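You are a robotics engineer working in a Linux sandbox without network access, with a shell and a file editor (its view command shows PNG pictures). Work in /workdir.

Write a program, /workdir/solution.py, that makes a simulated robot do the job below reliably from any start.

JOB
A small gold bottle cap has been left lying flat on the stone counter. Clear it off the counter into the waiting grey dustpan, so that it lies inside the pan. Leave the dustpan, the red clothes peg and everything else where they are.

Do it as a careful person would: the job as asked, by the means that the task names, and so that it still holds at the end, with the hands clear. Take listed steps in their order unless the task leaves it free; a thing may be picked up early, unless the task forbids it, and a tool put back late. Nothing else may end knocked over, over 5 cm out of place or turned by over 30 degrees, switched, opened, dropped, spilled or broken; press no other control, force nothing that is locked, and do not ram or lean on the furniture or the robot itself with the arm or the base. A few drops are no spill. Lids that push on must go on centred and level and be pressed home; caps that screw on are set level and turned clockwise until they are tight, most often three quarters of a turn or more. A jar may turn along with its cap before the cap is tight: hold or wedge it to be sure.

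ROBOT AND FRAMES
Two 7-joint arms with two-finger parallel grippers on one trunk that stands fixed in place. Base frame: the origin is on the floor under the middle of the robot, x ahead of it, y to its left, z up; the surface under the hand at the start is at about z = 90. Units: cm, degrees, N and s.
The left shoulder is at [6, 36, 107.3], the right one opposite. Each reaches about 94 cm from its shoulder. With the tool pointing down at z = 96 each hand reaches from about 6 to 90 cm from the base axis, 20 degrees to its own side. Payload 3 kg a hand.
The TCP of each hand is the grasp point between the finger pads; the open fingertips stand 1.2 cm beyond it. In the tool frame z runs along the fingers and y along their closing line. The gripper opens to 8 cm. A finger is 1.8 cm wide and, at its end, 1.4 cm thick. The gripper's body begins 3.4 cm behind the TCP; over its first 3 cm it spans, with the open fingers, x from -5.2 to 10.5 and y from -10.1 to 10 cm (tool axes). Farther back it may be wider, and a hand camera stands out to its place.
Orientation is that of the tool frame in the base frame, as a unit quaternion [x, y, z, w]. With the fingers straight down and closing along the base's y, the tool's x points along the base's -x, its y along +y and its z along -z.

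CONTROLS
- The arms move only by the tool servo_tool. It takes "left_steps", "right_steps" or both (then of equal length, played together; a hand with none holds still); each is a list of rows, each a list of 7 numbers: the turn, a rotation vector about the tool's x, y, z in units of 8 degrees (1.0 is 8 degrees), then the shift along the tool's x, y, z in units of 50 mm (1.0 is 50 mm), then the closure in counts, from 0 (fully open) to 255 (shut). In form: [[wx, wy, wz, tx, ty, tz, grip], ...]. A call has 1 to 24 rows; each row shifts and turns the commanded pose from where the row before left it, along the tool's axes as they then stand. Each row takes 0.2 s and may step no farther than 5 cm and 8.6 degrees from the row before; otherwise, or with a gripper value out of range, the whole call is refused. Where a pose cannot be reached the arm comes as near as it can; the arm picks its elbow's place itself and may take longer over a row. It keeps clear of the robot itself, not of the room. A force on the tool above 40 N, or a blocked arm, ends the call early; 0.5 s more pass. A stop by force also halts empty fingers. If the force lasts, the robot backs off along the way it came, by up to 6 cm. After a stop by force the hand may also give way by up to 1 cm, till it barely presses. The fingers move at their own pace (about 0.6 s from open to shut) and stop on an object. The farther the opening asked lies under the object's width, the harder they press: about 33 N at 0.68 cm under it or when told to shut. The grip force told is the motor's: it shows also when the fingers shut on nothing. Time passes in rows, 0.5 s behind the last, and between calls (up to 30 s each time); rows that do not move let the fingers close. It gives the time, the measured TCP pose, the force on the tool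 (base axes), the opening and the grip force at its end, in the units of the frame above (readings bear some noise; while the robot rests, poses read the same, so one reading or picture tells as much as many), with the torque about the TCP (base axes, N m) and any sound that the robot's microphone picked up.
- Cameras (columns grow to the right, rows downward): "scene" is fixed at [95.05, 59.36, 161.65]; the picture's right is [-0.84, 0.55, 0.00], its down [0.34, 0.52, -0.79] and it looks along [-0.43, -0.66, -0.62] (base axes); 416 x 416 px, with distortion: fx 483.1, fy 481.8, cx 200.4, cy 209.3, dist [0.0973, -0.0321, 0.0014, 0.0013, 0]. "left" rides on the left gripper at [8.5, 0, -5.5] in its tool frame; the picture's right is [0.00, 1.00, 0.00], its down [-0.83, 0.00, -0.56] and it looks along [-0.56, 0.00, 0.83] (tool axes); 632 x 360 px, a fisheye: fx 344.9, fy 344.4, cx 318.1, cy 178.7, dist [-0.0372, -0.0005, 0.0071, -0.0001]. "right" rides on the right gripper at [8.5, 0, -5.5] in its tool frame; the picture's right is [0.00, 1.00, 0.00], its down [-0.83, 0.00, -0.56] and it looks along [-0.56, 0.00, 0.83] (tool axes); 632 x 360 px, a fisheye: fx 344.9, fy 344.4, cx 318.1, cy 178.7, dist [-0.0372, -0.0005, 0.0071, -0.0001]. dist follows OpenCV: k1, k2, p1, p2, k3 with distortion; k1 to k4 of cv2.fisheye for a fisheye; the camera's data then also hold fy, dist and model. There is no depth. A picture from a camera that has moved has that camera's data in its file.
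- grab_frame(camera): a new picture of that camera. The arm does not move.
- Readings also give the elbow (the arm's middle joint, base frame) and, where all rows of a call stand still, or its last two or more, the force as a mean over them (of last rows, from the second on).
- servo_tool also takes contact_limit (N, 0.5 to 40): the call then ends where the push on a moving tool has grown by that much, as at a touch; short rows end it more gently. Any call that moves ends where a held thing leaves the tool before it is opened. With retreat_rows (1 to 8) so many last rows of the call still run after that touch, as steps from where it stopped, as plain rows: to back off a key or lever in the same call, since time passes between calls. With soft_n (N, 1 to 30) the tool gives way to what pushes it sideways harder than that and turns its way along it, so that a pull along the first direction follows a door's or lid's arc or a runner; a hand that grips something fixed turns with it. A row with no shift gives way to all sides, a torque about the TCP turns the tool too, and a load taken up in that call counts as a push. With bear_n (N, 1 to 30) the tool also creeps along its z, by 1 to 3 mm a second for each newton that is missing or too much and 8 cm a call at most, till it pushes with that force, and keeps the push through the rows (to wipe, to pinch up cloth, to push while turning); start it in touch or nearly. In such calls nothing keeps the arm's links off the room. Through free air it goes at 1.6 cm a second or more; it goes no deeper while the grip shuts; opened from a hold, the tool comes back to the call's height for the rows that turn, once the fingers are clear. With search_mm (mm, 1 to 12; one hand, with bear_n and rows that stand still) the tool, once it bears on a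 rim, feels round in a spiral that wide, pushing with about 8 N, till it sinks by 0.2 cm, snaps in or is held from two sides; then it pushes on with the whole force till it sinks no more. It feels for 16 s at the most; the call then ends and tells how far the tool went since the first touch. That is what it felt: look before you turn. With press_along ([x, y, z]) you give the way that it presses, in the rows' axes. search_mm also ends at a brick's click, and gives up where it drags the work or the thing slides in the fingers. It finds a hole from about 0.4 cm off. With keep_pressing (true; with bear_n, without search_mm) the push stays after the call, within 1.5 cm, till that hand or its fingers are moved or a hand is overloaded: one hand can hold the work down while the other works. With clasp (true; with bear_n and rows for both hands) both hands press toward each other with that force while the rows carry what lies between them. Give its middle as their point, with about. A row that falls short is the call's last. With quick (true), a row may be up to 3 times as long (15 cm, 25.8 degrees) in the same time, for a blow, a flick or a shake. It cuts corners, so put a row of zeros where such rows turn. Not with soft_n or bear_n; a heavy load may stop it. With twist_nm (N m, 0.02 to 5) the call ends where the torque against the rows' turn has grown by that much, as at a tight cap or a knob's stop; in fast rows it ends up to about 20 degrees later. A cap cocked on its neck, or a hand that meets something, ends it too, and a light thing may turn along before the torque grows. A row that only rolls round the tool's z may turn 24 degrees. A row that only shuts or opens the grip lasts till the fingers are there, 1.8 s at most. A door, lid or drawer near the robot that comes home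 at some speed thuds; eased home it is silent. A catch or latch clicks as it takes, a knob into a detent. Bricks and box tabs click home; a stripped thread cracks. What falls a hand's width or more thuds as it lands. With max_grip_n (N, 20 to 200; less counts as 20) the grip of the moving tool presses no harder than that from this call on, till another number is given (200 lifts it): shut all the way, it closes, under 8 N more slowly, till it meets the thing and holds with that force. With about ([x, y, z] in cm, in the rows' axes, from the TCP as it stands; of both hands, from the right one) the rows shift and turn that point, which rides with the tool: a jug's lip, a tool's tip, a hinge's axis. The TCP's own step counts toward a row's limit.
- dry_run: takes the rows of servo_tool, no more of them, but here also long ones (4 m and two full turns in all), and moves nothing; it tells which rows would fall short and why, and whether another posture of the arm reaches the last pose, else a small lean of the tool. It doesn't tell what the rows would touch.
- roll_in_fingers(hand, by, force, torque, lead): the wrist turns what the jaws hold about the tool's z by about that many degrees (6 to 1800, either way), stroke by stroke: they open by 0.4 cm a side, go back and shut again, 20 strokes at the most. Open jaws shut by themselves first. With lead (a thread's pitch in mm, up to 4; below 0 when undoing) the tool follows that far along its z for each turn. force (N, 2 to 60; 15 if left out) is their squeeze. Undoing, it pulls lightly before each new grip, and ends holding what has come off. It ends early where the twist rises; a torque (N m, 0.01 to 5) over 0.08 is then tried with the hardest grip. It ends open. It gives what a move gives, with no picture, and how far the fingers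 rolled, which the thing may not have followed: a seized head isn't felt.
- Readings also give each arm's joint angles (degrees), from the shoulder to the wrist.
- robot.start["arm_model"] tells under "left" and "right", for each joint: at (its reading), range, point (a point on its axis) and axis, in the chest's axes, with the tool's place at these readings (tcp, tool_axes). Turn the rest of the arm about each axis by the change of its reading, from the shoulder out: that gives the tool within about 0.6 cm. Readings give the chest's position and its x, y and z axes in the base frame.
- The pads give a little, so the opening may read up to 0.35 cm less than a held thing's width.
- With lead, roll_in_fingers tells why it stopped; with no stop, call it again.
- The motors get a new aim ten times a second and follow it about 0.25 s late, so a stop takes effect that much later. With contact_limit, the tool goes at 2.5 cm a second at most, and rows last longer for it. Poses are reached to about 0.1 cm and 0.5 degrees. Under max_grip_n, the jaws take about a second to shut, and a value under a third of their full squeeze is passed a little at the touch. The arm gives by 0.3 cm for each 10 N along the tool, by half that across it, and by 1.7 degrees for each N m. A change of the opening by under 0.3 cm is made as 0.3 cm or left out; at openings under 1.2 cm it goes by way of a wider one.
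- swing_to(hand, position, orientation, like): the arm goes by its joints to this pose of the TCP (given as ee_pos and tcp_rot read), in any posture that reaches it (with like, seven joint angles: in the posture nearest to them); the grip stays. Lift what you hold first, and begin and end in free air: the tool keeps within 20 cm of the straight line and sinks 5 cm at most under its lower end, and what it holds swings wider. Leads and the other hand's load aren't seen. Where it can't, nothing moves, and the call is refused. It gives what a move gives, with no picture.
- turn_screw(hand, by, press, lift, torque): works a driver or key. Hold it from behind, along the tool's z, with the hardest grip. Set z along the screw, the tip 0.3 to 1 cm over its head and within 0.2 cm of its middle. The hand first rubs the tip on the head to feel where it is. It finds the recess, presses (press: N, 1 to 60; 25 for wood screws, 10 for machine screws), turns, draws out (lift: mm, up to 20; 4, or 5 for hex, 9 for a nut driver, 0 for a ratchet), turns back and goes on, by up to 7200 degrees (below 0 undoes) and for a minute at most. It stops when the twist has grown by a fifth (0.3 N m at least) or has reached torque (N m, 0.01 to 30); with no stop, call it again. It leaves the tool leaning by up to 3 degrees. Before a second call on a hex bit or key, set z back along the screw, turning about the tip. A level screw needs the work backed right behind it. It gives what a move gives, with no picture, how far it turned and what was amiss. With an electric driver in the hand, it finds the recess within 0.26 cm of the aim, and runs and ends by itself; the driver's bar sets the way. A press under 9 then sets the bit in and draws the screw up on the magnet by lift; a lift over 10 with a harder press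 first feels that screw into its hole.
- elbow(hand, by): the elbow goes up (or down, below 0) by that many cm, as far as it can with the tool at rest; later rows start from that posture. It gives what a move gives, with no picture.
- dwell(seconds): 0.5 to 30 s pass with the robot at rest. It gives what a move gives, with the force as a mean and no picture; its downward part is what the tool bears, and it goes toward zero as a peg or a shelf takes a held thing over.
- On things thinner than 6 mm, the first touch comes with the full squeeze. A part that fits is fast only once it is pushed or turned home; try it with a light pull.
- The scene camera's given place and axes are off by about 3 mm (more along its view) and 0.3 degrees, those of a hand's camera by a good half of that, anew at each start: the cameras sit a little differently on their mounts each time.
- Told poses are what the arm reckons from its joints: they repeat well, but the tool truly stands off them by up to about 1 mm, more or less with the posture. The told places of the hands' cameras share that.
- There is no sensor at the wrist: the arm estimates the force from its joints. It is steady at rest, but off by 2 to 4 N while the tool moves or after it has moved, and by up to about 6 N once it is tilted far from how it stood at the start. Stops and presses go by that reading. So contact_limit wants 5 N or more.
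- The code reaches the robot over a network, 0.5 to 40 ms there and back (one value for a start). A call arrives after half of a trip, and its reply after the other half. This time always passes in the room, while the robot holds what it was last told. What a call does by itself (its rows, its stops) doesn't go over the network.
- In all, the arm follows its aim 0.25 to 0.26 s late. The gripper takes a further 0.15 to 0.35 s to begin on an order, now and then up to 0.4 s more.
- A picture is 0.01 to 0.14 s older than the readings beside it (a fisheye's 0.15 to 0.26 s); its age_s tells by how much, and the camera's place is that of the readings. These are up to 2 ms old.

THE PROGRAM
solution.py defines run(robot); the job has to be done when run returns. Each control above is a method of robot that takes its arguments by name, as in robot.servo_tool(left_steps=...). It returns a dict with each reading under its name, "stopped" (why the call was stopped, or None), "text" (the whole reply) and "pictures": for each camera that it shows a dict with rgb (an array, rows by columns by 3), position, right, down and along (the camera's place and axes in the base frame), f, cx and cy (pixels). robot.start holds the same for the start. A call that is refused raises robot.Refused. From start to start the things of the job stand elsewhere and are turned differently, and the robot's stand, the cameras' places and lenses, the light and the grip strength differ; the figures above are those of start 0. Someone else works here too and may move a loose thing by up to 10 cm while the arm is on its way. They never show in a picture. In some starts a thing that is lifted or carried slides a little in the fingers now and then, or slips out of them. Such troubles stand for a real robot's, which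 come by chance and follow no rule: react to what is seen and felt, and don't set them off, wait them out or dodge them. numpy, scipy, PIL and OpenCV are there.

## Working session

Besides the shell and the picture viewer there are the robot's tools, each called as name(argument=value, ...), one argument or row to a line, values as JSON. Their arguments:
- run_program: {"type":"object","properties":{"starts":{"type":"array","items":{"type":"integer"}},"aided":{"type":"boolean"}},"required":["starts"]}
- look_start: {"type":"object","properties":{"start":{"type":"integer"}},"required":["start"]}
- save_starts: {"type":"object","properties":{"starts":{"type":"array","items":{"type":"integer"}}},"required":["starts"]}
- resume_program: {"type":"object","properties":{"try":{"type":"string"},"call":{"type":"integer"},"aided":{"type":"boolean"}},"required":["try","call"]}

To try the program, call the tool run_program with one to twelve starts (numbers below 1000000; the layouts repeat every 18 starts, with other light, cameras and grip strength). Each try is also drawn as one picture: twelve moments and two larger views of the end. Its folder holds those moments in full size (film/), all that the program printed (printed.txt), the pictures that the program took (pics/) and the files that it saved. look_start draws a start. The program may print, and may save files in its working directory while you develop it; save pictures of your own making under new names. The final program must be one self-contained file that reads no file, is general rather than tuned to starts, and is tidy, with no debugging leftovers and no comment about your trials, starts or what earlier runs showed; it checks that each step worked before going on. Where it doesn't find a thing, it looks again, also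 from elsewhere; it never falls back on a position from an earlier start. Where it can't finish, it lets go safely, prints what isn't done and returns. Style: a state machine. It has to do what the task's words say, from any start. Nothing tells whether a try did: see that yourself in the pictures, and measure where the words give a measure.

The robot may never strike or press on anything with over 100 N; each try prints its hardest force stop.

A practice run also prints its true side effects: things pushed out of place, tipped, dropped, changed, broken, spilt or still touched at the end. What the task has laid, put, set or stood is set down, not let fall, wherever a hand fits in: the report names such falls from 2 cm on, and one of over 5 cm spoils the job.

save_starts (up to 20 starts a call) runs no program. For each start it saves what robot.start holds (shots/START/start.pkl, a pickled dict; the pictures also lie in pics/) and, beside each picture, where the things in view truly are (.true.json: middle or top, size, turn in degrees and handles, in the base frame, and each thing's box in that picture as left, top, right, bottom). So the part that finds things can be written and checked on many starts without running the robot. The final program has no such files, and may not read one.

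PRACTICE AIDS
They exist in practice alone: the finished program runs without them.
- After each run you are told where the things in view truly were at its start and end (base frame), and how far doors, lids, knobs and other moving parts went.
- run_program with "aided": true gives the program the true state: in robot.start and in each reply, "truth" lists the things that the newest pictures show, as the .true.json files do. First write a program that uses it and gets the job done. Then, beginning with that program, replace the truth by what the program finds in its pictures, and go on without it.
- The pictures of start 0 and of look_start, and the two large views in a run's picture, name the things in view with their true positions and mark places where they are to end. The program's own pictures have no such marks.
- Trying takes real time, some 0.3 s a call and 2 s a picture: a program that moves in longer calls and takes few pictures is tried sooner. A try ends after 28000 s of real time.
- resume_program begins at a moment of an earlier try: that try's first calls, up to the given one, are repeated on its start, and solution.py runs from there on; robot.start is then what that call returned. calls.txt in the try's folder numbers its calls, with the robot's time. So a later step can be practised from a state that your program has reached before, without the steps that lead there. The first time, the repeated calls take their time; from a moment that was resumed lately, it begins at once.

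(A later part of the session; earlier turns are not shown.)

run_program(
  starts=[108,109,110,111,112,113,114,115,116,117,118,119],
)

```text
start 108: the program ran to its end; ended at 41 s after 28 calls; force stops 0; side effects: none; picture: runs/021_start108/film.png
truly, at the start (base frame, cm): crown cap middle [39.0, -11.7, 90.3], turned 90.0 degrees; dustpan middle [70.5, 13.8, 93.2], turned 7.0 degrees; balm tin middle [44.5, 6.6, 158.9], turned -90.0 degrees; peg jaw middle [39.5, 17.2, 90.5], turned to -0.0 degrees (shut 0.0, open 18.0); clothes peg middle [40.6, 17.0, 90.5], turned -90.0 degrees; calcium bottle middle [46.0, 12.2, 165.5], turned -98.0 degrees; gauze box middle [54.0, 6.4, 163.4], turned -96.0 degrees
truly, at the end (base frame, cm): crown cap middle [77.4, 15.2, 90.7], turned 89.0 degrees; dustpan middle [70.5, 13.8, 93.2], turned 7.0 degrees; milk jug middle [65.7, 39.0, 96.0], turned 0.0 degrees; wiping cloth middle [56.4, 40.0, 90.1], its own corners [[51.6, 50.1, 90.1], [51.4, 30.2, 90.1], [51.9, 30.0, 90.3], [51.7, 49.9, 90.4]], 53% lying open; clothes peg middle [40.6, 17.0, 90.5], turned -90.0 degrees; peg jaw middle [39.5, 17.2, 90.5], turned to -0.0 degrees (shut 0.0, open 18.0); blender dial middle [82.6, 53.0, 93.9], turned to 0.0 degrees (shut 0.0, open 120.0); strawberry middle [65.7, 56.0, 92.0], turned -90.0 degrees; fruit dish middle [64.0, 56.0, 92.1], turned -90.0 degrees
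truly, parts that move: peg jaw turns from 0 (shut) to 18 (open) degrees: -0 at the start, -0 to -0 on the way, -0 at the end; blender dial turns from 0 (shut) to 120 (open) degrees: 0 at the start, 0 to 0 on the way, 0 at the end
carry was cut short: stopped in row 8 (left hand): the held thing left the tool; the commanded pose is now the measured one
Done: the cap lies in the dustpan.

start 109: the program ran to its end; ended at 50 s after 41 calls; force stops 0; side effects: none; picture: runs/021_start109/film.png
truly, at the start (base frame, cm): crown cap middle [35.7, -15.5, 90.3], turned -134.0 degrees; dustpan middle [60.6, -3.0, 93.2], turned 126.0 degrees; milk jug middle [60.7, 39.0, 96.0], turned 0.0 degrees; clothes peg middle [35.6, 16.0, 90.5], turned -90.0 degrees; wiping cloth middle [51.4, 40.0, 90.1], its own corners [[46.6, 50.1, 90.1], [46.4, 30.2, 90.1], [46.9, 30.0, 90.3], [46.7, 49.9, 90.4]], 53% lying open; peg jaw middle [34.5, 16.2, 90.5], turned to -0.0 degrees (shut 0.0, open 18.0)
truly, at the end (base frame, cm): crown cap middle [58.0, 0.5, 90.7], turned 152.0 degrees; dustpan middle [60.6, -3.0, 93.2], turned 126.0 degrees; wiping cloth middle [51.4, 40.0, 90.1], its own corners [[46.6, 50.1, 90.1], [46.4, 30.2, 90.1], [46.9, 30.0, 90.3], [46.7, 49.9, 90.4]], 53% lying open; clothes peg middle [35.6, 16.0, 90.5], turned -90.0 degrees; peg jaw middle [34.5, 16.2, 90.5], turned to -0.0 degrees (shut 0.0, open 18.0); strawberry middle [57.5, 56.3, 91.7], turned -91.0 degrees; milk jug middle [60.7, 39.0, 96.0], turned 0.0 degrees; fruit dish middle [59.0, 56.0, 92.1], turned -90.0 degrees; strawberry middle [60.7, 56.0, 92.0], turned -90.0 degrees; pestle middle [57.0, 73.0, 97.0], turned -90.0 degrees
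truly, parts that move: peg jaw turns from 0 (shut) to 18 (open) degrees: -0 at the start, -0 to -0 on the way, -0 at the end
Done: the cap lies in the dustpan.

start 110: the program ran to its end; ended at 61 s after 44 calls; force stops 0; side effects: none; picture: runs/021_start110/film.png
truly, at the start (base frame, cm): crown cap middle [48.7, 11.2, 90.3], turned -172.0 degrees; dustpan middle [83.0, -7.8, 93.2], turned 94.0 degrees; clothes peg middle [45.9, 23.0, 90.5], turned -90.0 degrees; peg jaw middle [44.8, 23.2, 90.5], turned to -0.0 degrees (shut 0.0, open 18.0); wiping cloth middle [66.4, 50.0, 90.1], its own corners [[61.6, 60.1, 90.1], [61.4, 40.2, 90.1], [61.9, 40.0, 90.3], [61.7, 59.9, 90.4]], 53% lying open; milk jug middle [75.7, 49.0, 96.0], turned 0.0 degrees
truly, at the end (base frame, cm): crown cap middle [75.4, 0.8, 90.7], turned -134.0 degrees; dustpan middle [82.9, -7.7, 93.2], turned 94.0 degrees; clothes peg middle [45.9, 23.0, 90.5], turned -90.0 degrees; peg jaw middle [44.8, 23.2, 90.5], turned to -0.0 degrees (shut 0.0, open 18.0)
truly, parts that move: peg jaw turns from 0 (shut) to 18 (open) degrees: -0 at the start, -0 to -0 on the way, -0 at the end
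Done: the cap lies in the dustpan.

start 111: the program ran to its end; ended at 43 s after 29 calls; force stops 0; side effects: none; picture: runs/021_start111/film.png
truly, at the start (base frame, cm): crown cap middle [38.7, -5.2, 90.3], turned 167.0 degrees; dustpan middle [68.6, 7.8, 93.2], turned 11.0 degrees; peg jaw middle [34.5, 12.0, 90.5], turned to -0.0 degrees (shut 0.0, open 18.0); clothes peg middle [35.6, 11.8, 90.5], turned -90.0 degrees
truly, at the end (base frame, cm): crown cap middle [72.5, 8.1, 90.7], turned 166.0 degrees; dustpan middle [68.6, 7.8, 93.2], turned 11.0 degrees; clothes peg middle [35.6, 11.8, 90.5], turned -90.0 degrees; peg jaw middle [34.5, 12.0, 90.5], turned to -0.0 degrees (shut 0.0, open 18.0); milk jug middle [60.7, 49.0, 96.0], turned 0.0 degrees; spatula middle [101.9, 7.8, 91.8], turned -14.0 degrees; cutlery tub middle [99.8, -11.0, 99.8], turned -94.0 degrees
truly, parts that move: peg jaw turns from 0 (shut) to 18 (open) degrees: -0 at the start, -0 to -0 on the way, -0 at the end
Done: the cap lies in the dustpan.

start 112: the program ran to its end; ended at 39 s after 28 calls; force stops 0; side effects: none; picture: runs/021_start112/film.png
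truly, at the start (base frame, cm): crown cap middle [39.7, 15.2, 90.3], turned -154.0 degrees; dustpan middle [65.9, -15.4, 93.2], turned -178.0 degrees; peg jaw middle [44.5, 18.4, 90.5], turned to -0.0 degrees (shut 0.0, open 18.0); clothes peg middle [45.6, 18.2, 90.5], turned -90.0 degrees
truly, at the end (base frame, cm): crown cap middle [61.7, -16.0, 90.7], turned -154.0 degrees; dustpan middle [65.9, -15.4, 93.2], turned -178.0 degrees; peg jaw middle [44.5, 18.4, 90.5], turned to -0.0 degrees (shut 0.0, open 18.0); clothes peg middle [45.6, 18.2, 90.5], turned -90.0 degrees; wiping cloth middle [61.4, 55.0, 90.1], its own corners [[56.6, 65.1, 90.1], [56.4, 45.2, 90.1], [56.9, 45.0, 90.3], [56.7, 64.9, 90.4]], 53% lying open
truly, parts that move: peg jaw turns from 0 (shut) to 18 (open) degrees: -0 at the start, -0 to -0 on the way, -0 at the end
Done: the cap lies in the dustpan.

start 113: the program ran to its end; ended at 40 s after 28 calls; force stops 0; side effects: none; picture: runs/021_start113/film.png
truly, at the start (base frame, cm): crown cap middle [33.3, -6.2, 90.3], turned 132.0 degrees; dustpan middle [74.1, -6.1, 93.2], turned 104.0 degrees; clothes peg middle [39.6, 18.0, 90.5], turned -90.0 degrees; peg jaw middle [38.5, 18.2, 90.5], turned to -0.0 degrees (shut 0.0, open 18.0); milk jug middle [60.7, 44.0, 96.0], turned 0.0 degrees; wiping cloth middle [51.4, 45.0, 90.1], its own corners [[46.6, 55.1, 90.1], [46.4, 35.3, 90.1], [46.9, 35.0, 90.3], [46.7, 54.9, 90.4]], 53% lying open
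truly, at the end (base frame, cm): crown cap middle [73.3, -1.8, 90.7], turned 112.0 degrees; dustpan middle [74.1, -6.1, 93.2], turned 104.0 degrees; wiping cloth middle [51.4, 45.0, 90.1], its own corners [[46.6, 55.1, 90.1], [46.4, 35.3, 90.1], [46.9, 35.0, 90.3], [46.7, 54.9, 90.4]], 53% lying open; peg jaw middle [38.5, 18.2, 90.5], turned to -0.0 degrees (shut 0.0, open 18.0); clothes peg middle [39.6, 18.0, 90.5], turned -90.0 degrees; milk jug middle [60.7, 44.0, 96.0], turned 0.0 degrees; cutlery tub middle [99.8, -16.0, 99.8], turned -94.0 degrees; strawberry middle [57.5, 61.4, 91.7], turned -91.0 degrees; fruit dish middle [59.0, 61.0, 92.1], turned -90.0 degrees; strawberry middle [60.7, 61.0, 92.0], turned -90.0 degrees; spatula middle [101.9, 2.8, 91.8], turned -14.0 degrees
truly, parts that move: peg jaw turns from 0 (shut) to 18 (open) degrees: -0 at the start, -0 to -0 on the way, -0 at the end
Done: the cap lies in the dustpan.

start 114: the program ran to its end; ended at 37 s after 27 calls; force stops 0; side effects: none; picture: runs/021_start114/film.png
truly, at the start (base frame, cm): crown cap middle [43.6, -13.0, 90.3], turned -160.0 degrees; dustpan middle [69.1, -10.5, 93.2], turned 138.0 degrees; peg jaw middle [39.5, -4.1, 90.5], turned to -0.0 degrees (shut 0.0, open 18.0); clothes peg middle [40.6, -4.3, 90.5], turned -90.0 degrees
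truly, at the end (base frame, cm): crown cap middle [65.9, -8.4, 90.7], turned 178.0 degrees; dustpan middle [69.1, -10.5, 93.2], turned 138.0 degrees; clothes peg middle [40.6, -4.3, 90.5], turned -90.0 degrees; peg jaw middle [39.5, -4.1, 90.5], turned to -0.0 degrees (shut 0.0, open 18.0); wiping cloth middle [56.4, 35.0, 90.1], its own corners [[51.6, 45.1, 90.1], [51.4, 25.2, 90.1], [51.9, 25.0, 90.3], [51.7, 44.9, 90.4]], 53% lying open; strawberry middle [62.5, 51.3, 91.7], turned -91.0 degrees; fruit dish middle [64.0, 51.0, 92.1], turned -90.0 degrees; strawberry middle [65.7, 51.0, 92.0], turned -90.0 degrees; milk jug middle [65.7, 34.0, 96.0], turned 0.0 degrees; pestle middle [62.0, 68.0, 97.0], turned -90.0 degrees
truly, parts that move: peg jaw turns from 0 (shut) to 18 (open) degrees: -0 at the start, -0 to -0 on the way, -0 at the end
Done: the cap lies in the dustpan.

start 115: the program ran to its end; ended at 38 s after 28 calls; force stops 0; side effects: none; picture: runs/021_start115/film.png
truly, at the start (base frame, cm): crown cap middle [40.6, 2.0, 90.3], turned -82.0 degrees; dustpan middle [77.6, -4.0, 93.2], turned 138.0 degrees; milk jug middle [70.7, 39.0, 96.0], turned 0.0 degrees; wiping cloth middle [61.4, 40.0, 90.1], its own corners [[56.6, 50.1, 90.1], [56.4, 30.2, 90.1], [56.9, 30.0, 90.3], [56.7, 49.9, 90.4]], 53% lying open; clothes peg middle [48.9, 13.0, 90.5], turned -90.0 degrees; peg jaw middle [47.8, 13.2, 90.5], turned to -0.0 degrees (shut 0.0, open 18.0); strawberry middle [70.7, 56.0, 92.0], turned -90.0 degrees; fruit dish middle [69.0, 56.0, 92.1], turned -90.0 degrees; strawberry middle [67.5, 56.3, 91.7], turned -91.0 degrees; blender dial middle [87.6, 53.0, 93.9], turned to 0.0 degrees (shut 0.0, open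 120.0)
truly, at the end (base frame, cm): crown cap middle [74.3, -1.5, 90.7], turned -106.0 degrees; dustpan middle [77.6, -4.0, 93.2], turned 138.0 degrees; clothes peg middle [48.9, 13.0, 90.5], turned -90.0 degrees; peg jaw middle [47.8, 13.2, 90.5], turned to -0.0 degrees (shut 0.0, open 18.0); wiping cloth middle [61.4, 40.0, 90.1], its own corners [[56.6, 50.1, 90.1], [56.4, 30.2, 90.1], [56.9, 30.0, 90.3], [56.7, 49.9, 90.4]], 53% lying open; strawberry middle [67.5, 56.3, 91.7], turned -91.0 degrees
truly, parts that move: peg jaw turns from 0 (shut) to 18 (open) degrees: -0 at the start, -0 to -0 on the way, -0 at the end; blender dial turns from 0 (shut) to 120 (open) degrees: 0 at the start, 0 to 0 on the way, 0 at the end
Done: the cap lies in the dustpan.

start 116: the program ran to its end; ended at 57 s after 48 calls; force stops 0; side effects: none; picture: runs/021_start116/film.png
truly, at the start (base frame, cm): crown cap middle [36.3, -12.7, 90.3], turned 42.0 degrees; dustpan middle [64.2, -27.1, 93.2], turned 167.0 degrees; clothes peg middle [40.6, 3.9, 90.5], turned -90.0 degrees; peg jaw middle [39.5, 4.1, 90.5], turned to -0.0 degrees (shut 0.0, open 18.0)
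truly, at the end (base frame, cm): crown cap middle [59.9, -26.3, 90.7], turned 41.0 degrees; dustpan middle [64.2, -27.1, 93.2], turned 167.0 degrees; wiping cloth middle [56.4, 40.0, 90.1], its own corners [[51.6, 50.1, 90.1], [51.4, 30.2, 90.1], [51.9, 30.0, 90.3], [51.7, 49.9, 90.4]], 53% lying open; strawberry middle [62.5, 56.3, 91.7], turned -91.0 degrees; clothes peg middle [40.6, 3.9, 90.5], turned -90.0 degrees; peg jaw middle [39.5, 4.1, 90.5], turned to -0.0 degrees (shut 0.0, open 18.0); milk jug middle [65.7, 39.0, 96.0], turned 0.0 degrees; fruit dish middle [64.0, 56.0, 92.1], turned -90.0 degrees; strawberry middle [65.7, 56.0, 92.0], turned -90.0 degrees
truly, parts that move: peg jaw turns from 0 (shut) to 18 (open) degrees: -0 at the start, -0 to -0 on the way, -0 at the end
carry was cut short: stopped in row 5 (right hand): the held thing left the tool; the commanded pose is now the measured one
Done: the cap lies in the dustpan.

start 117: the program ran to its end; ended at 71 s after 50 calls; force stops 0; side effects: none; picture: runs/021_start117/film.png
truly, at the start (base frame, cm): crown cap middle [38.4, -0.7, 90.3], turned -111.0 degrees; dustpan middle [54.0, -17.4, 93.2], turned 3.0 degrees; clothes peg middle [37.7, 23.0, 90.5], turned -90.0 degrees; peg jaw middle [36.6, 23.2, 90.5], turned to -0.0 degrees (shut 0.0, open 18.0); milk jug middle [65.7, 49.0, 96.0], turned 0.0 degrees; wiping cloth middle [56.4, 50.0, 90.1], its own corners [[51.6, 60.1, 90.1], [51.4, 40.3, 90.1], [51.9, 40.0, 90.3], [51.7, 59.9, 90.4]], 53% lying open
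truly, at the end (base frame, cm): crown cap middle [58.2, -17.5, 90.7], turned -66.0 degrees; dustpan middle [54.0, -17.4, 93.2], turned 4.0 degrees; clothes peg middle [37.7, 23.0, 90.5], turned -90.0 degrees; peg jaw middle [36.6, 23.2, 90.5], turned to -0.0 degrees (shut 0.0, open 18.0)
truly, parts that move: peg jaw turns from 0 (shut) to 18 (open) degrees: -0 at the start, -0 to -0 on the way, -0 at the end
carry was cut short: stopped in row 5 (right hand): the held thing left the tool; the commanded pose is now the measured one
Done: the cap lies in the dustpan.

start 118: the program ran to its end; ended at 50 s after 40 calls; force stops 0; side effects: none; picture: runs/021_start118/film.png
truly, at the start (base frame, cm): crown cap middle [44.3, -9.3, 90.3], turned -112.0 degrees; dustpan middle [80.3, 14.3, 93.2], turned -149.0 degrees; peg jaw middle [49.5, 10.8, 90.5], turned to -0.0 degrees (shut 0.0, open 18.0); clothes peg middle [50.6, 10.6, 90.5], turned -90.0 degrees
truly, at the end (base frame, cm): crown cap middle [76.5, 12.4, 90.7], turned -116.0 degrees; dustpan middle [80.3, 14.3, 93.2], turned -149.0 degrees; clothes peg middle [50.6, 10.6, 90.5], turned -90.0 degrees; peg jaw middle [49.5, 10.8, 90.5], turned to -0.0 degrees (shut 0.0, open 18.0); milk jug middle [75.7, 44.0, 96.0], turned 0.0 degrees; wiping cloth middle [66.4, 45.0, 90.1], its own corners [[61.6, 55.1, 90.1], [61.4, 35.3, 90.1], [61.9, 35.0, 90.3], [61.7, 54.9, 90.4]], 53% lying open
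truly, parts that move: peg jaw turns from 0 (shut) to 18 (open) degrees: -0 at the start, -0 to -0 on the way, -0 at the end
Done: the cap lies in the dustpan.

start 119: the program ran to its end; ended at 46 s after 38 calls; force stops 0; side effects: none; picture: runs/021_start119/film.png
truly, at the start (base frame, cm): crown cap middle [38.3, -17.1, 90.3], turned -160.0 degrees; dustpan middle [59.0, -0.6, 93.2], turned -107.0 degrees; peg jaw middle [37.4, 13.2, 90.5], turned to -0.0 degrees (shut 0.0, open 18.0); clothes peg middle [38.5, 13.0, 90.5], turned -90.0 degrees
truly, at the end (base frame, cm): crown cap middle [57.5, -4.5, 90.7], turned -155.0 degrees; dustpan middle [59.0, -0.6, 93.2], turned -107.0 degrees; wiping cloth middle [51.4, 40.0, 90.1], its own corners [[46.6, 50.1, 90.1], [46.4, 30.3, 90.1], [46.9, 30.0, 90.3], [46.7, 49.9, 90.4]], 53% lying open; clothes peg middle [38.5, 13.0, 90.5], turned -90.0 degrees; peg jaw middle [37.4, 13.2, 90.5], turned to -0.0 degrees (shut 0.0, open 18.0); strawberry middle [57.5, 56.4, 91.7], turned -91.0 degrees; milk jug middle [60.7, 39.0, 96.0], turned 0.0 degrees; fruit dish middle [59.0, 56.0, 92.1], turned -90.0 degrees; strawberry middle [60.7, 56.0, 92.0], turned -90.0 degrees; pestle middle [57.0, 73.0, 97.0], turned -90.0 degrees
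truly, parts that move: peg jaw turns from 0 (shut) to 18 (open) degrees: -0 at the start, -0 to -0 on the way, -0 at the end
Done: the cap lies in the dustpan.
```

View /workdir/runs/021_start108/film.png

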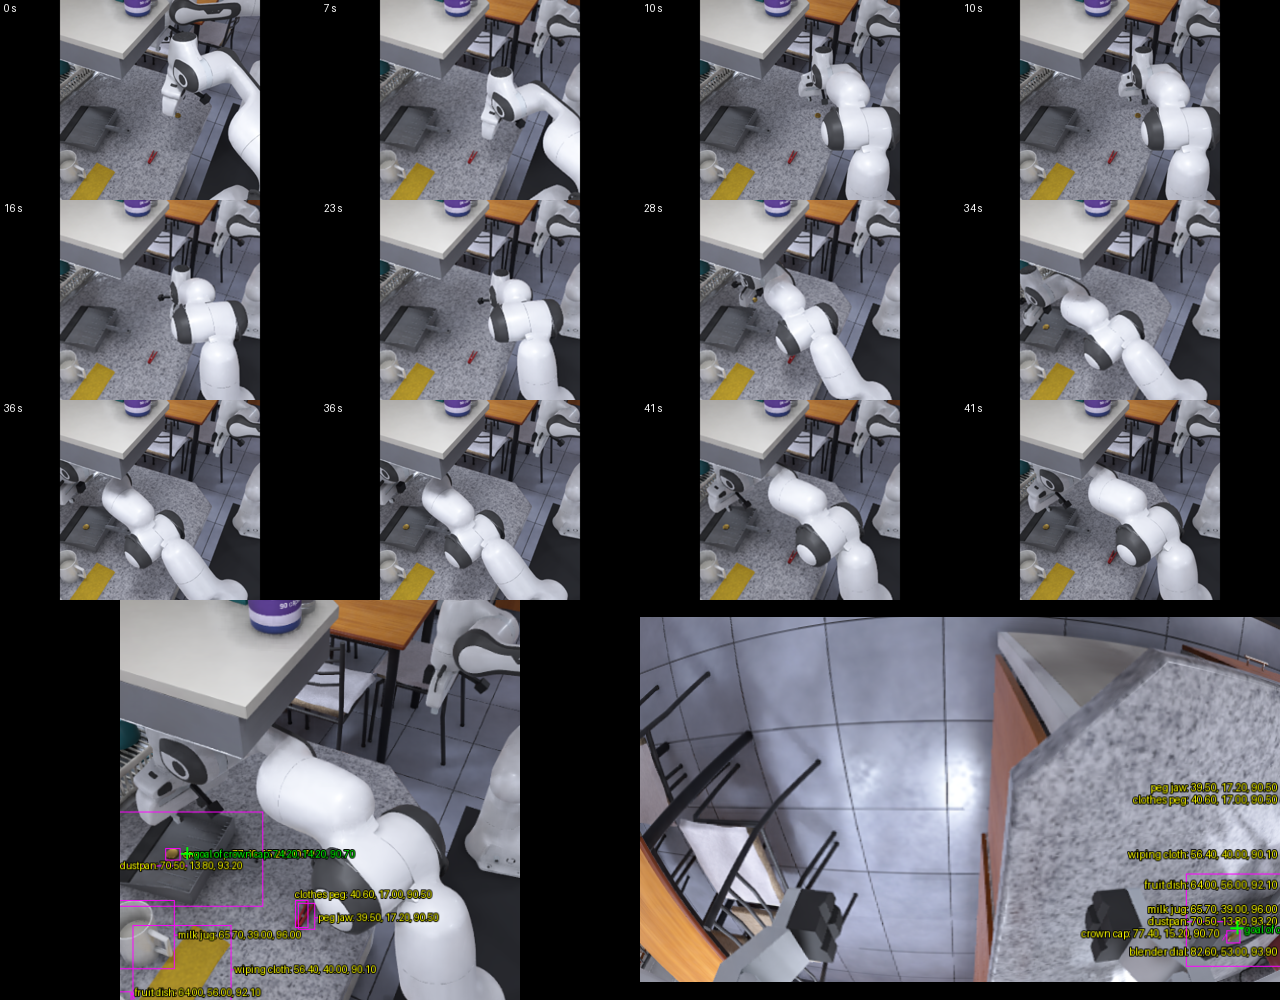

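View /workdir/runs/021_start117/film.png

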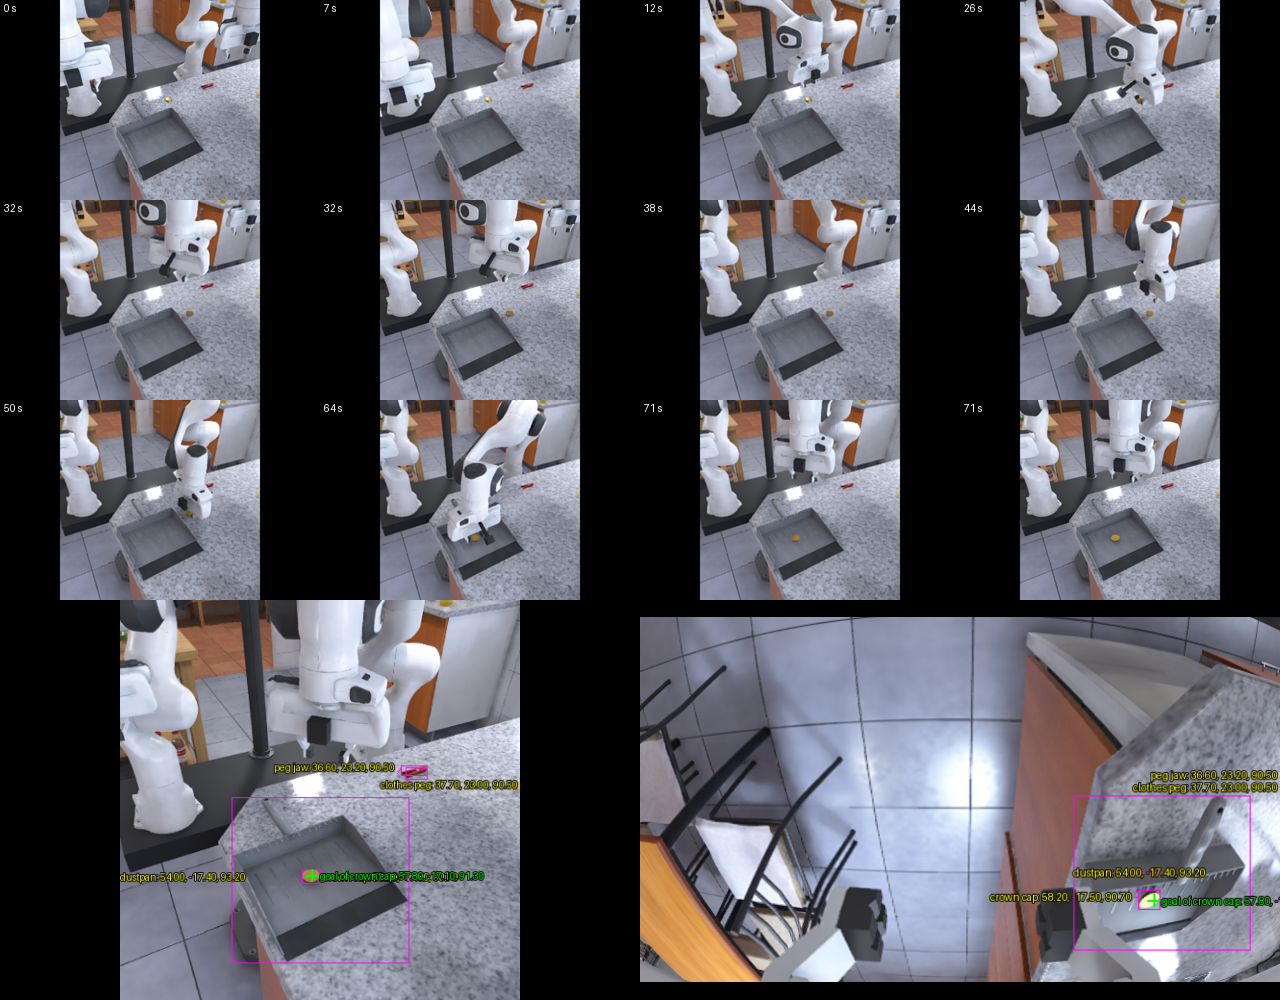

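```bash
cd /workdir; cmp solution.py dev/clean.py && echo same; cmp solution.py runs/021_start108/solution.py && echo same-as-run; ls runs | tail -14
```

```text
same
same-as-run
020_start15
020_start4
021_start108
021_start109
021_start110
021_start111
021_start112
021_start113
021_start114
021_start115
021_start116
021_start117
021_start118
021_start119
```

run_program(
  starts=[120,121,122,123,124,125,200,306,417,540,666,1001],
)

```text
start 120: the program ran to its end; ended at 41 s after 28 calls; force stops 0; side effects: none; picture: runs/022_start120/film.png
truly, at the start (base frame, cm): crown cap middle [33.0, -6.8, 90.3], turned -18.0 degrees; dustpan middle [59.8, -10.2, 93.2], turned 43.0 degrees; peg jaw middle [34.5, 15.1, 90.5], turned to -0.0 degrees (shut 0.0, open 18.0); clothes peg middle [35.6, 14.9, 90.5], turned -90.0 degrees
truly, at the end (base frame, cm): crown cap middle [62.7, -7.3, 90.7], turned -6.0 degrees; dustpan middle [59.8, -10.2, 93.2], turned 43.0 degrees; clothes peg middle [35.6, 14.9, 90.5], turned -90.0 degrees; peg jaw middle [34.5, 15.1, 90.5], turned to -0.0 degrees (shut 0.0, open 18.0)
truly, parts that move: peg jaw turns from 0 (shut) to 18 (open) degrees: -0 at the start, -0 to -0 on the way, -0 at the end
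Done: the cap lies in the dustpan.

start 121: the program ran to its end; ended at 51 s after 45 calls; force stops 0; side effects: none; picture: runs/022_start121/film.png
truly, at the start (base frame, cm): crown cap middle [31.6, -17.7, 90.3], turned -163.0 degrees; dustpan middle [59.1, -25.6, 93.2], turned 135.0 degrees; clothes peg middle [35.6, 1.7, 90.5], turned -90.0 degrees; peg jaw middle [34.5, 1.9, 90.5], turned to -0.0 degrees (shut 0.0, open 18.0)
truly, at the end (base frame, cm): crown cap middle [55.7, -23.1, 90.7], turned -166.0 degrees; dustpan middle [59.1, -25.6, 93.2], turned 135.0 degrees; clothes peg middle [35.6, 1.7, 90.5], turned -90.0 degrees; peg jaw middle [34.5, 1.9, 90.5], turned to -0.0 degrees (shut 0.0, open 18.0)
truly, parts that move: peg jaw turns from 0 (shut) to 18 (open) degrees: -0 at the start, -0 to -0 on the way, -0 at the end
grasp was cut short: stopped in row 7 (left hand): the held thing left the tool; the commanded pose is now the measured one
Done: the cap lies in the dustpan.

start 122: the program ran to its end; ended at 48 s after 42 calls; force stops 0; side effects: none; picture: runs/022_start122/film.png
truly, at the start (base frame, cm): crown cap middle [37.6, 11.0, 90.3], turned -156.0 degrees; dustpan middle [71.1, 0.2, 93.2], turned -80.0 degrees; peg jaw middle [34.5, 32.7, 90.5], turned to -0.0 degrees (shut 0.0, open 18.0); clothes peg middle [35.6, 32.5, 90.5], turned -90.0 degrees
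truly, at the end (base frame, cm): crown cap middle [71.8, -3.9, 90.7], turned -156.0 degrees; dustpan middle [71.1, 0.2, 93.2], turned -80.0 degrees; peg jaw middle [34.5, 32.7, 90.5], turned to -0.0 degrees (shut 0.0, open 18.0); clothes peg middle [35.6, 32.5, 90.5], turned -90.0 degrees; wiping cloth middle [51.4, 55.0, 90.1], its own corners [[46.6, 65.1, 90.1], [46.4, 45.2, 90.1], [46.9, 45.0, 90.3], [46.7, 64.9, 90.4]], 53% lying open; milk jug middle [60.7, 54.0, 96.0], turned 0.0 degrees; cutlery tub middle [99.8, -6.0, 99.8], turned -94.0 degrees; strawberry middle [57.5, 71.3, 91.7], turned -91.0 degrees; fruit dish middle [59.0, 71.0, 92.1], turned -90.0 degrees
truly, parts that move: peg jaw turns from 0 (shut) to 18 (open) degrees: -0 at the start, -0 to -0 on the way, -0 at the end
Done: the cap lies in the dustpan.

start 123: the program ran to its end; ended at 38 s after 27 calls; force stops 0; side effects: none; picture: runs/022_start123/film.png
truly, at the start (base frame, cm): crown cap middle [42.7, 14.9, 90.3], turned 60.0 degrees; dustpan middle [71.5, -7.7, 93.2], turned 137.0 degrees; peg jaw middle [36.4, 23.2, 90.5], turned to -0.0 degrees (shut 0.0, open 18.0); clothes peg middle [37.5, 23.0, 90.5], turned -90.0 degrees
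truly, at the end (base frame, cm): crown cap middle [68.2, -5.2, 90.7], turned 56.0 degrees; dustpan middle [71.5, -7.7, 93.2], turned 137.0 degrees; peg jaw middle [36.4, 23.2, 90.5], turned to -0.0 degrees (shut 0.0, open 18.0); clothes peg middle [37.5, 23.0, 90.5], turned -90.0 degrees; wiping cloth middle [56.4, 50.0, 90.1], its own corners [[51.6, 60.1, 90.1], [51.4, 40.2, 90.1], [51.9, 40.0, 90.3], [51.7, 59.9, 90.4]], 53% lying open; milk jug middle [65.7, 49.0, 96.0], turned 0.0 degrees; strawberry middle [62.5, 66.3, 91.7], turned -91.0 degrees
truly, parts that move: peg jaw turns from 0 (shut) to 18 (open) degrees: -0 at the start, -0 to -0 on the way, -0 at the end
Done: the cap lies in the dustpan.

start 124: the program ran to its end; ended at 56 s after 42 calls; force stops 0; side effects: none; picture: runs/022_start124/film.png
truly, at the start (base frame, cm): crown cap middle [43.1, 8.6, 90.3], turned -1.0 degrees; dustpan middle [52.6, -10.8, 93.2], turned -15.0 degrees; peg jaw middle [39.5, 16.2, 90.5], turned to -0.0 degrees (shut 0.0, open 18.0); clothes peg middle [40.6, 16.0, 90.5], turned -90.0 degrees
truly, at the end (base frame, cm): crown cap middle [56.8, -11.8, 90.7], turned -20.0 degrees; dustpan middle [52.6, -10.8, 93.2], turned -15.0 degrees; wiping cloth middle [56.4, 50.0, 90.1], its own corners [[51.6, 60.1, 90.1], [51.4, 40.2, 90.1], [51.9, 40.0, 90.3], [51.7, 59.9, 90.4]], 53% lying open; peg jaw middle [39.5, 16.2, 90.5], turned to -0.0 degrees (shut 0.0, open 18.0); clothes peg middle [40.6, 16.0, 90.5], turned -90.0 degrees; milk jug middle [65.7, 49.0, 96.0], turned 0.0 degrees; strawberry middle [62.5, 66.3, 91.7], turned -91.0 degrees
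truly, parts that move: peg jaw turns from 0 (shut) to 18 (open) degrees: -0 at the start, -0 to -0 on the way, -0 at the end
Done: the cap lies in the dustpan.

start 125: the program ran to its end; ended at 37 s after 28 calls; force stops 0; side effects: none; picture: runs/022_start125/film.png
truly, at the start (base frame, cm): crown cap middle [40.1, -5.9, 90.3], turned -107.0 degrees; dustpan middle [79.0, 16.1, 93.2], turned -164.0 degrees; peg jaw middle [44.5, 27.4, 90.5], turned to -0.0 degrees (shut 0.0, open 18.0); clothes peg middle [45.6, 27.2, 90.5], turned -90.0 degrees
truly, at the end (base frame, cm): crown cap middle [74.9, 14.8, 90.7], turned -107.0 degrees; dustpan middle [79.0, 16.1, 93.2], turned -164.0 degrees; clothes peg middle [45.6, 27.2, 90.5], turned -90.0 degrees; peg jaw middle [44.5, 27.4, 90.5], turned to -0.0 degrees (shut 0.0, open 18.0); milk jug middle [70.7, 49.0, 96.0], turned 0.0 degrees; wiping cloth middle [61.4, 50.0, 90.1], its own corners [[56.6, 60.1, 90.1], [56.4, 40.2, 90.1], [56.9, 40.0, 90.3], [56.7, 59.9, 90.4]], 53% lying open
truly, parts that move: peg jaw turns from 0 (shut) to 18 (open) degrees: -0 at the start, -0 to -0 on the way, -0 at the end
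Done: the cap lies in the dustpan.

start 200: the program ran to its end; ended at 42 s after 29 calls; force stops 0; side effects: none; picture: runs/022_start200/film.png
truly, at the start (base frame, cm): crown cap middle [48.7, 11.2, 90.3], turned -172.0 degrees; dustpan middle [83.0, -7.8, 93.2], turned 94.0 degrees; peg jaw middle [44.8, 23.2, 90.5], turned to -0.0 degrees (shut 0.0, open 18.0); clothes peg middle [45.9, 23.0, 90.5], turned -90.0 degrees
truly, at the end (base frame, cm): crown cap middle [75.7, 0.9, 90.7], turned -132.0 degrees; dustpan middle [82.9, -7.6, 93.2], turned 93.0 degrees; clothes peg middle [45.9, 23.0, 90.5], turned -90.0 degrees; peg jaw middle [44.8, 23.2, 90.5], turned to -0.0 degrees (shut 0.0, open 18.0)
truly, parts that move: peg jaw turns from 0 (shut) to 18 (open) degrees: -0 at the start, -0 to -0 on the way, -0 at the end
Done: the cap lies in the dustpan.

start 306: the program ran to its end; ended at 43 s after 29 calls; force stops 0; side effects: none; picture: runs/022_start306/film.png
truly, at the start (base frame, cm): crown cap middle [39.0, -11.7, 90.3], turned 90.0 degrees; dustpan middle [70.5, 13.8, 93.2], turned 7.0 degrees; clothes peg middle [40.6, 17.0, 90.5], turned -90.0 degrees; milk jug middle [65.7, 39.0, 96.0], turned 0.0 degrees; peg jaw middle [39.5, 17.2, 90.5], turned to -0.0 degrees (shut 0.0, open 18.0); wiping cloth middle [56.4, 40.0, 90.1], its own corners [[51.6, 50.1, 90.1], [51.4, 30.2, 90.1], [51.9, 30.0, 90.3], [51.7, 49.9, 90.4]], 53% lying open; strawberry middle [62.5, 56.3, 91.7], turned -91.0 degrees; fruit dish middle [64.0, 56.0, 92.1], turned -90.0 degrees; strawberry middle [65.7, 56.0, 92.0], turned -90.0 degrees
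truly, at the end (base frame, cm): crown cap middle [74.3, 14.0, 90.7], turned 91.0 degrees; dustpan middle [70.5, 13.8, 93.2], turned 7.0 degrees; milk jug middle [65.7, 39.0, 96.0], turned 0.0 degrees; wiping cloth middle [56.4, 40.0, 90.1], its own corners [[51.6, 50.1, 90.1], [51.4, 30.2, 90.1], [51.9, 30.0, 90.3], [51.7, 49.9, 90.4]], 53% lying open; clothes peg middle [40.6, 17.0, 90.5], turned -90.0 degrees; peg jaw middle [39.5, 17.2, 90.5], turned to -0.0 degrees (shut 0.0, open 18.0); blender dial middle [82.6, 53.0, 93.9], turned to 0.0 degrees (shut 0.0, open 120.0); strawberry middle [65.7, 56.0, 92.0], turned -90.0 degrees; fruit dish middle [64.0, 56.0, 92.1], turned -90.0 degrees
truly, parts that move: peg jaw turns from 0 (shut) to 18 (open) degrees: -0 at the start, -0 to -0 on the way, -0 at the end; blender dial turns from 0 (shut) to 120 (open) degrees: 0 at the start, 0 to 0 on the way, 0 at the end
Done: the cap lies in the dustpan.

start 417: the program ran to its end; ended at 115 s after 90 calls; force stops 0; side effects: none; picture: runs/022_start417/film.png
truly, at the start (base frame, cm): crown cap middle [38.7, -5.2, 90.3], turned 167.0 degrees; dustpan middle [68.6, 7.8, 93.2], turned 11.0 degrees; peg jaw middle [34.5, 12.0, 90.5], turned to -0.0 degrees (shut 0.0, open 18.0); clothes peg middle [35.6, 11.8, 90.5], turned -90.0 degrees
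truly, at the end (base frame, cm): crown cap middle [75.9, 8.6, 90.7], turned 127.0 degrees; dustpan middle [68.6, 7.8, 93.2], turned 11.0 degrees; clothes peg middle [35.6, 11.8, 90.5], turned -90.0 degrees; peg jaw middle [34.5, 12.0, 90.5], turned to -0.0 degrees (shut 0.0, open 18.0); milk jug middle [60.7, 49.0, 96.0], turned 0.0 degrees; spatula middle [101.9, 7.8, 91.8], turned -14.0 degrees; cutlery tub middle [99.8, -11.0, 99.8], turned -94.0 degrees
truly, parts that move: peg jaw turns from 0 (shut) to 18 (open) degrees: -0 at the start, -0 to -0 on the way, -0 at the end
grasp was cut short: stopped in row 7 (left hand): the held thing left the tool; the commanded pose is now the measured one
grasp was cut short: stopped in row 5 (left hand): the held thing left the tool; the commanded pose is now the measured one
carry was cut short: stopped in row 9 (left hand): the held thing left the tool; the commanded pose is now the measured one
place was cut short: stopped in row 3 (left hand): the held thing left the tool; the commanded pose is now the measured one
Done: the cap lies in the dustpan.

start 540: the program ran to its end; ended at 67 s after 50 calls; force stops 0; side effects: none; picture: runs/022_start540/film.png
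truly, at the start (base frame, cm): crown cap middle [39.0, -11.7, 90.3], turned 90.0 degrees; dustpan middle [70.5, 13.8, 93.2], turned 7.0 degrees; clothes peg middle [40.6, 17.0, 90.5], turned -90.0 degrees; milk jug middle [65.7, 39.0, 96.0], turned 0.0 degrees; peg jaw middle [39.5, 17.2, 90.5], turned to -0.0 degrees (shut 0.0, open 18.0); wiping cloth middle [56.4, 40.0, 90.1], its own corners [[51.6, 50.1, 90.1], [51.4, 30.3, 90.1], [51.9, 30.0, 90.3], [51.7, 49.9, 90.4]], 53% lying open; strawberry middle [62.5, 56.4, 91.7], turned -91.0 degrees; fruit dish middle [64.0, 56.0, 92.1], turned -90.0 degrees; strawberry middle [65.7, 56.0, 92.0], turned -90.0 degrees
truly, at the end (base frame, cm): crown cap middle [75.3, 11.8, 90.7], turned 88.0 degrees; dustpan middle [70.5, 13.8, 93.2], turned 7.0 degrees; milk jug middle [65.7, 39.0, 96.0], turned 0.0 degrees; clothes peg middle [40.6, 17.0, 90.5], turned -90.0 degrees; wiping cloth middle [56.4, 40.0, 90.1], its own corners [[51.6, 50.1, 90.1], [51.4, 30.3, 90.1], [51.9, 30.0, 90.3], [51.7, 49.9, 90.4]], 53% lying open; peg jaw middle [39.5, 17.2, 90.5], turned to -0.0 degrees (shut 0.0, open 18.0); blender dial middle [82.6, 53.0, 93.9], turned to 0.0 degrees (shut 0.0, open 120.0); strawberry middle [65.7, 56.0, 92.0], turned -90.0 degrees
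truly, parts that move: peg jaw turns from 0 (shut) to 18 (open) degrees: -0 at the start, -0 to -0 on the way, -0 at the end; blender dial turns from 0 (shut) to 120 (open) degrees: 0 at the start, 0 to 0 on the way, 0 at the end
carry was cut short: stopped in row 4 (left hand): the held thing left the tool; the commanded pose is now the measured one
carry was cut short: stopped in row 8 (left hand): the held thing left the tool; the commanded pose is now the measured one
Done: the cap lies in the dustpan.

start 666: the program ran to its end; ended at 45 s after 29 calls; force stops 0; side effects: none; picture: runs/022_start666/film.png
truly, at the start (base frame, cm): crown cap middle [39.0, -11.7, 90.3], turned 90.0 degrees; dustpan middle [70.5, 13.8, 93.2], turned 7.0 degrees; peg jaw middle [39.5, 17.2, 90.5], turned to -0.0 degrees (shut 0.0, open 18.0); clothes peg middle [40.6, 17.0, 90.5], turned -90.0 degrees
truly, at the end (base frame, cm): crown cap middle [74.2, 15.0, 90.7], turned 89.0 degrees; dustpan middle [70.5, 13.8, 93.2], turned 7.0 degrees; milk jug middle [65.7, 39.0, 96.0], turned 0.0 degrees; wiping cloth middle [56.4, 40.0, 90.1], its own corners [[51.6, 50.1, 90.1], [51.4, 30.2, 90.1], [51.9, 30.0, 90.3], [51.7, 49.9, 90.4]], 53% lying open; clothes peg middle [40.6, 17.0, 90.5], turned -90.0 degrees; peg jaw middle [39.5, 17.2, 90.5], turned to -0.0 degrees (shut 0.0, open 18.0); blender dial middle [82.6, 53.0, 93.9], turned to 0.0 degrees (shut 0.0, open 120.0); strawberry middle [65.7, 56.0, 92.0], turned -90.0 degrees; fruit dish middle [64.0, 56.0, 92.1], turned -90.0 degrees; blender jug middle [92.0, 55.3, 110.0], turned -90.0 degrees; strawberry middle [62.5, 56.3, 91.7], turned -91.0 degrees
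truly, parts that move: peg jaw turns from 0 (shut) to 18 (open) degrees: -0 at the start, -0 to -0 on the way, -0 at the end; blender dial turns from 0 (shut) to 120 (open) degrees: 0 at the start, 0 to 0 on the way, 0 at the end
Done: the cap lies in the dustpan.

start 1001: the program ran to its end; ended at 35 s after 27 calls; force stops 0; side effects: none; picture: runs/022_start1001/film.png
truly, at the start (base frame, cm): crown cap middle [38.3, -17.1, 90.3], turned -160.0 degrees; dustpan middle [59.0, -0.6, 93.2], turned -107.0 degrees; clothes peg middle [38.5, 13.0, 90.5], turned -90.0 degrees; peg jaw middle [37.4, 13.2, 90.5], turned to -0.0 degrees (shut 0.0, open 18.0); milk jug middle [60.7, 39.0, 96.0], turned 0.0 degrees; wiping cloth middle [51.4, 40.0, 90.1], its own corners [[46.6, 50.1, 90.1], [46.4, 30.3, 90.1], [46.9, 30.0, 90.3], [46.7, 49.9, 90.4]], 53% lying open
truly, at the end (base frame, cm): crown cap middle [57.4, -4.7, 90.7], turned -159.0 degrees; dustpan middle [59.0, -0.6, 93.2], turned -107.0 degrees; wiping cloth middle [51.4, 40.0, 90.1], its own corners [[46.6, 50.1, 90.1], [46.4, 30.3, 90.1], [46.9, 30.0, 90.3], [46.7, 49.9, 90.4]], 53% lying open; clothes peg middle [38.5, 13.0, 90.5], turned -90.0 degrees; peg jaw middle [37.4, 13.2, 90.5], turned to -0.0 degrees (shut 0.0, open 18.0); strawberry middle [57.5, 56.4, 91.7], turned -91.0 degrees; milk jug middle [60.7, 39.0, 96.0], turned 0.0 degrees; fruit dish middle [59.0, 56.0, 92.1], turned -90.0 degrees; strawberry middle [60.7, 56.0, 92.0], turned -90.0 degrees; pestle middle [57.0, 73.0, 97.0], turned -90.0 degrees
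truly, parts that move: peg jaw turns from 0 (shut) to 18 (open) degrees: -0 at the start, -0 to -0 on the way, -0 at the end
Done: the cap lies in the dustpan.
```

```bash
cd /workdir; python3 - <<'EOF'
import numpy as np
R={108:(77.4,15.2,70.5,13.8,7),109:(58.0,.5,60.6,-3,126),110:(75.4,.8,82.9,-7.7,94),111:(72.5,8.1,68.6,7.8,11),112:(61.7,-16,65.9,-15.4,-178),113:(73.3,-1.8,74.1,-6.1,104),114:(65.9,-8.4,69.1,-10.5,138),115:(74.3,-1.5,77.6,-4,138),116:(59.9,-26.3,64.2,-27.1,167),117:(58.2,-17.5,54,-17.4,4),118:(76.5,12.4,80.3,14.3,-149),119:(57.5,-4.5,59,-.6,-107),
120:(62.7,-7.3,59.8,-10.2,43),121:(55.7,-23.1,59.1,-25.6,135),122:(71.8,-3.9,71.1,.2,-80),123:(68.2,-5.2,71.5,-7.7,137),124:(56.8,-11.8,52.6,-10.8,-15),125:(74.9,14.8,79,16.1,-164),200:(75.7,.9,82.9,-7.6,93),306:(74.3,14,70.5,13.8,7),417:(75.9,8.6,68.6,7.8,11),540:(75.3,11.8,70.5,13.8,7),666:(74.2,15,70.5,13.8,7),1001:(57.4,-4.7,59,-.6,-107)}
m=[]
for s,(x,y,px,py,a) in R.items():
    c,n=np.cos(np.radians(a)),np.sin(np.radians(a));u=(x-px)*c+(y-py)*n;v=-(x-px)*n+(y-py)*c
    m.append(min(u+4.1,12.6-u,12-abs(v))-1.6);print(s,f'u={u:.1f} v={v:.1f} rim margin={m[-1]:.1f}')
print('least margin',round(min(m),1))
EOF
grep -c "left the tool" runs/02[12]_*/printed.txt | grep -v ':0'; cmp solution.py runs/022_start1001/solution.py && echo "solution.py is the tested file"
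```

```text
108 u=7.0 v=0.5 rim margin=4.0
109 u=4.4 v=0.0 rim margin=6.6
110 u=9.0 v=6.9 rim margin=2.0
111 u=3.9 v=-0.4 rim margin=6.4
112 u=4.2 v=0.5 rim margin=6.7
113 u=4.4 v=-0.3 rim margin=6.6
114 u=3.8 v=0.6 rim margin=6.3
115 u=4.1 v=0.4 rim margin=6.6
116 u=4.4 v=0.2 rim margin=6.6
117 u=4.2 v=-0.4 rim margin=6.7
118 u=4.2 v=-0.3 rim margin=6.7
119 u=4.2 v=-0.3 rim margin=6.7
120 u=4.1 v=0.1 rim margin=6.6
121 u=4.2 v=0.6 rim margin=6.7
122 u=4.2 v=-0.0 rim margin=6.7
123 u=4.1 v=0.4 rim margin=6.6
124 u=4.3 v=0.1 rim margin=6.7
125 u=4.3 v=0.1 rim margin=6.7
200 u=8.9 v=6.7 rim margin=2.1
306 u=3.8 v=-0.3 rim margin=6.3
417 u=7.3 v=-0.6 rim margin=3.7
540 u=4.5 v=-2.6 rim margin=6.5
666 u=3.8 v=0.7 rim margin=6.3
1001 u=4.4 v=-0.3 rim margin=6.6
least margin 2.0
runs/021_start108/printed.txt:1
runs/021_start116/printed.txt:1
runs/021_start117/printed.txt:1
runs/022_start121/printed.txt:1
runs/022_start417/printed.txt:4
runs/022_start540/printed.txt:2
solution.py is the tested file
```

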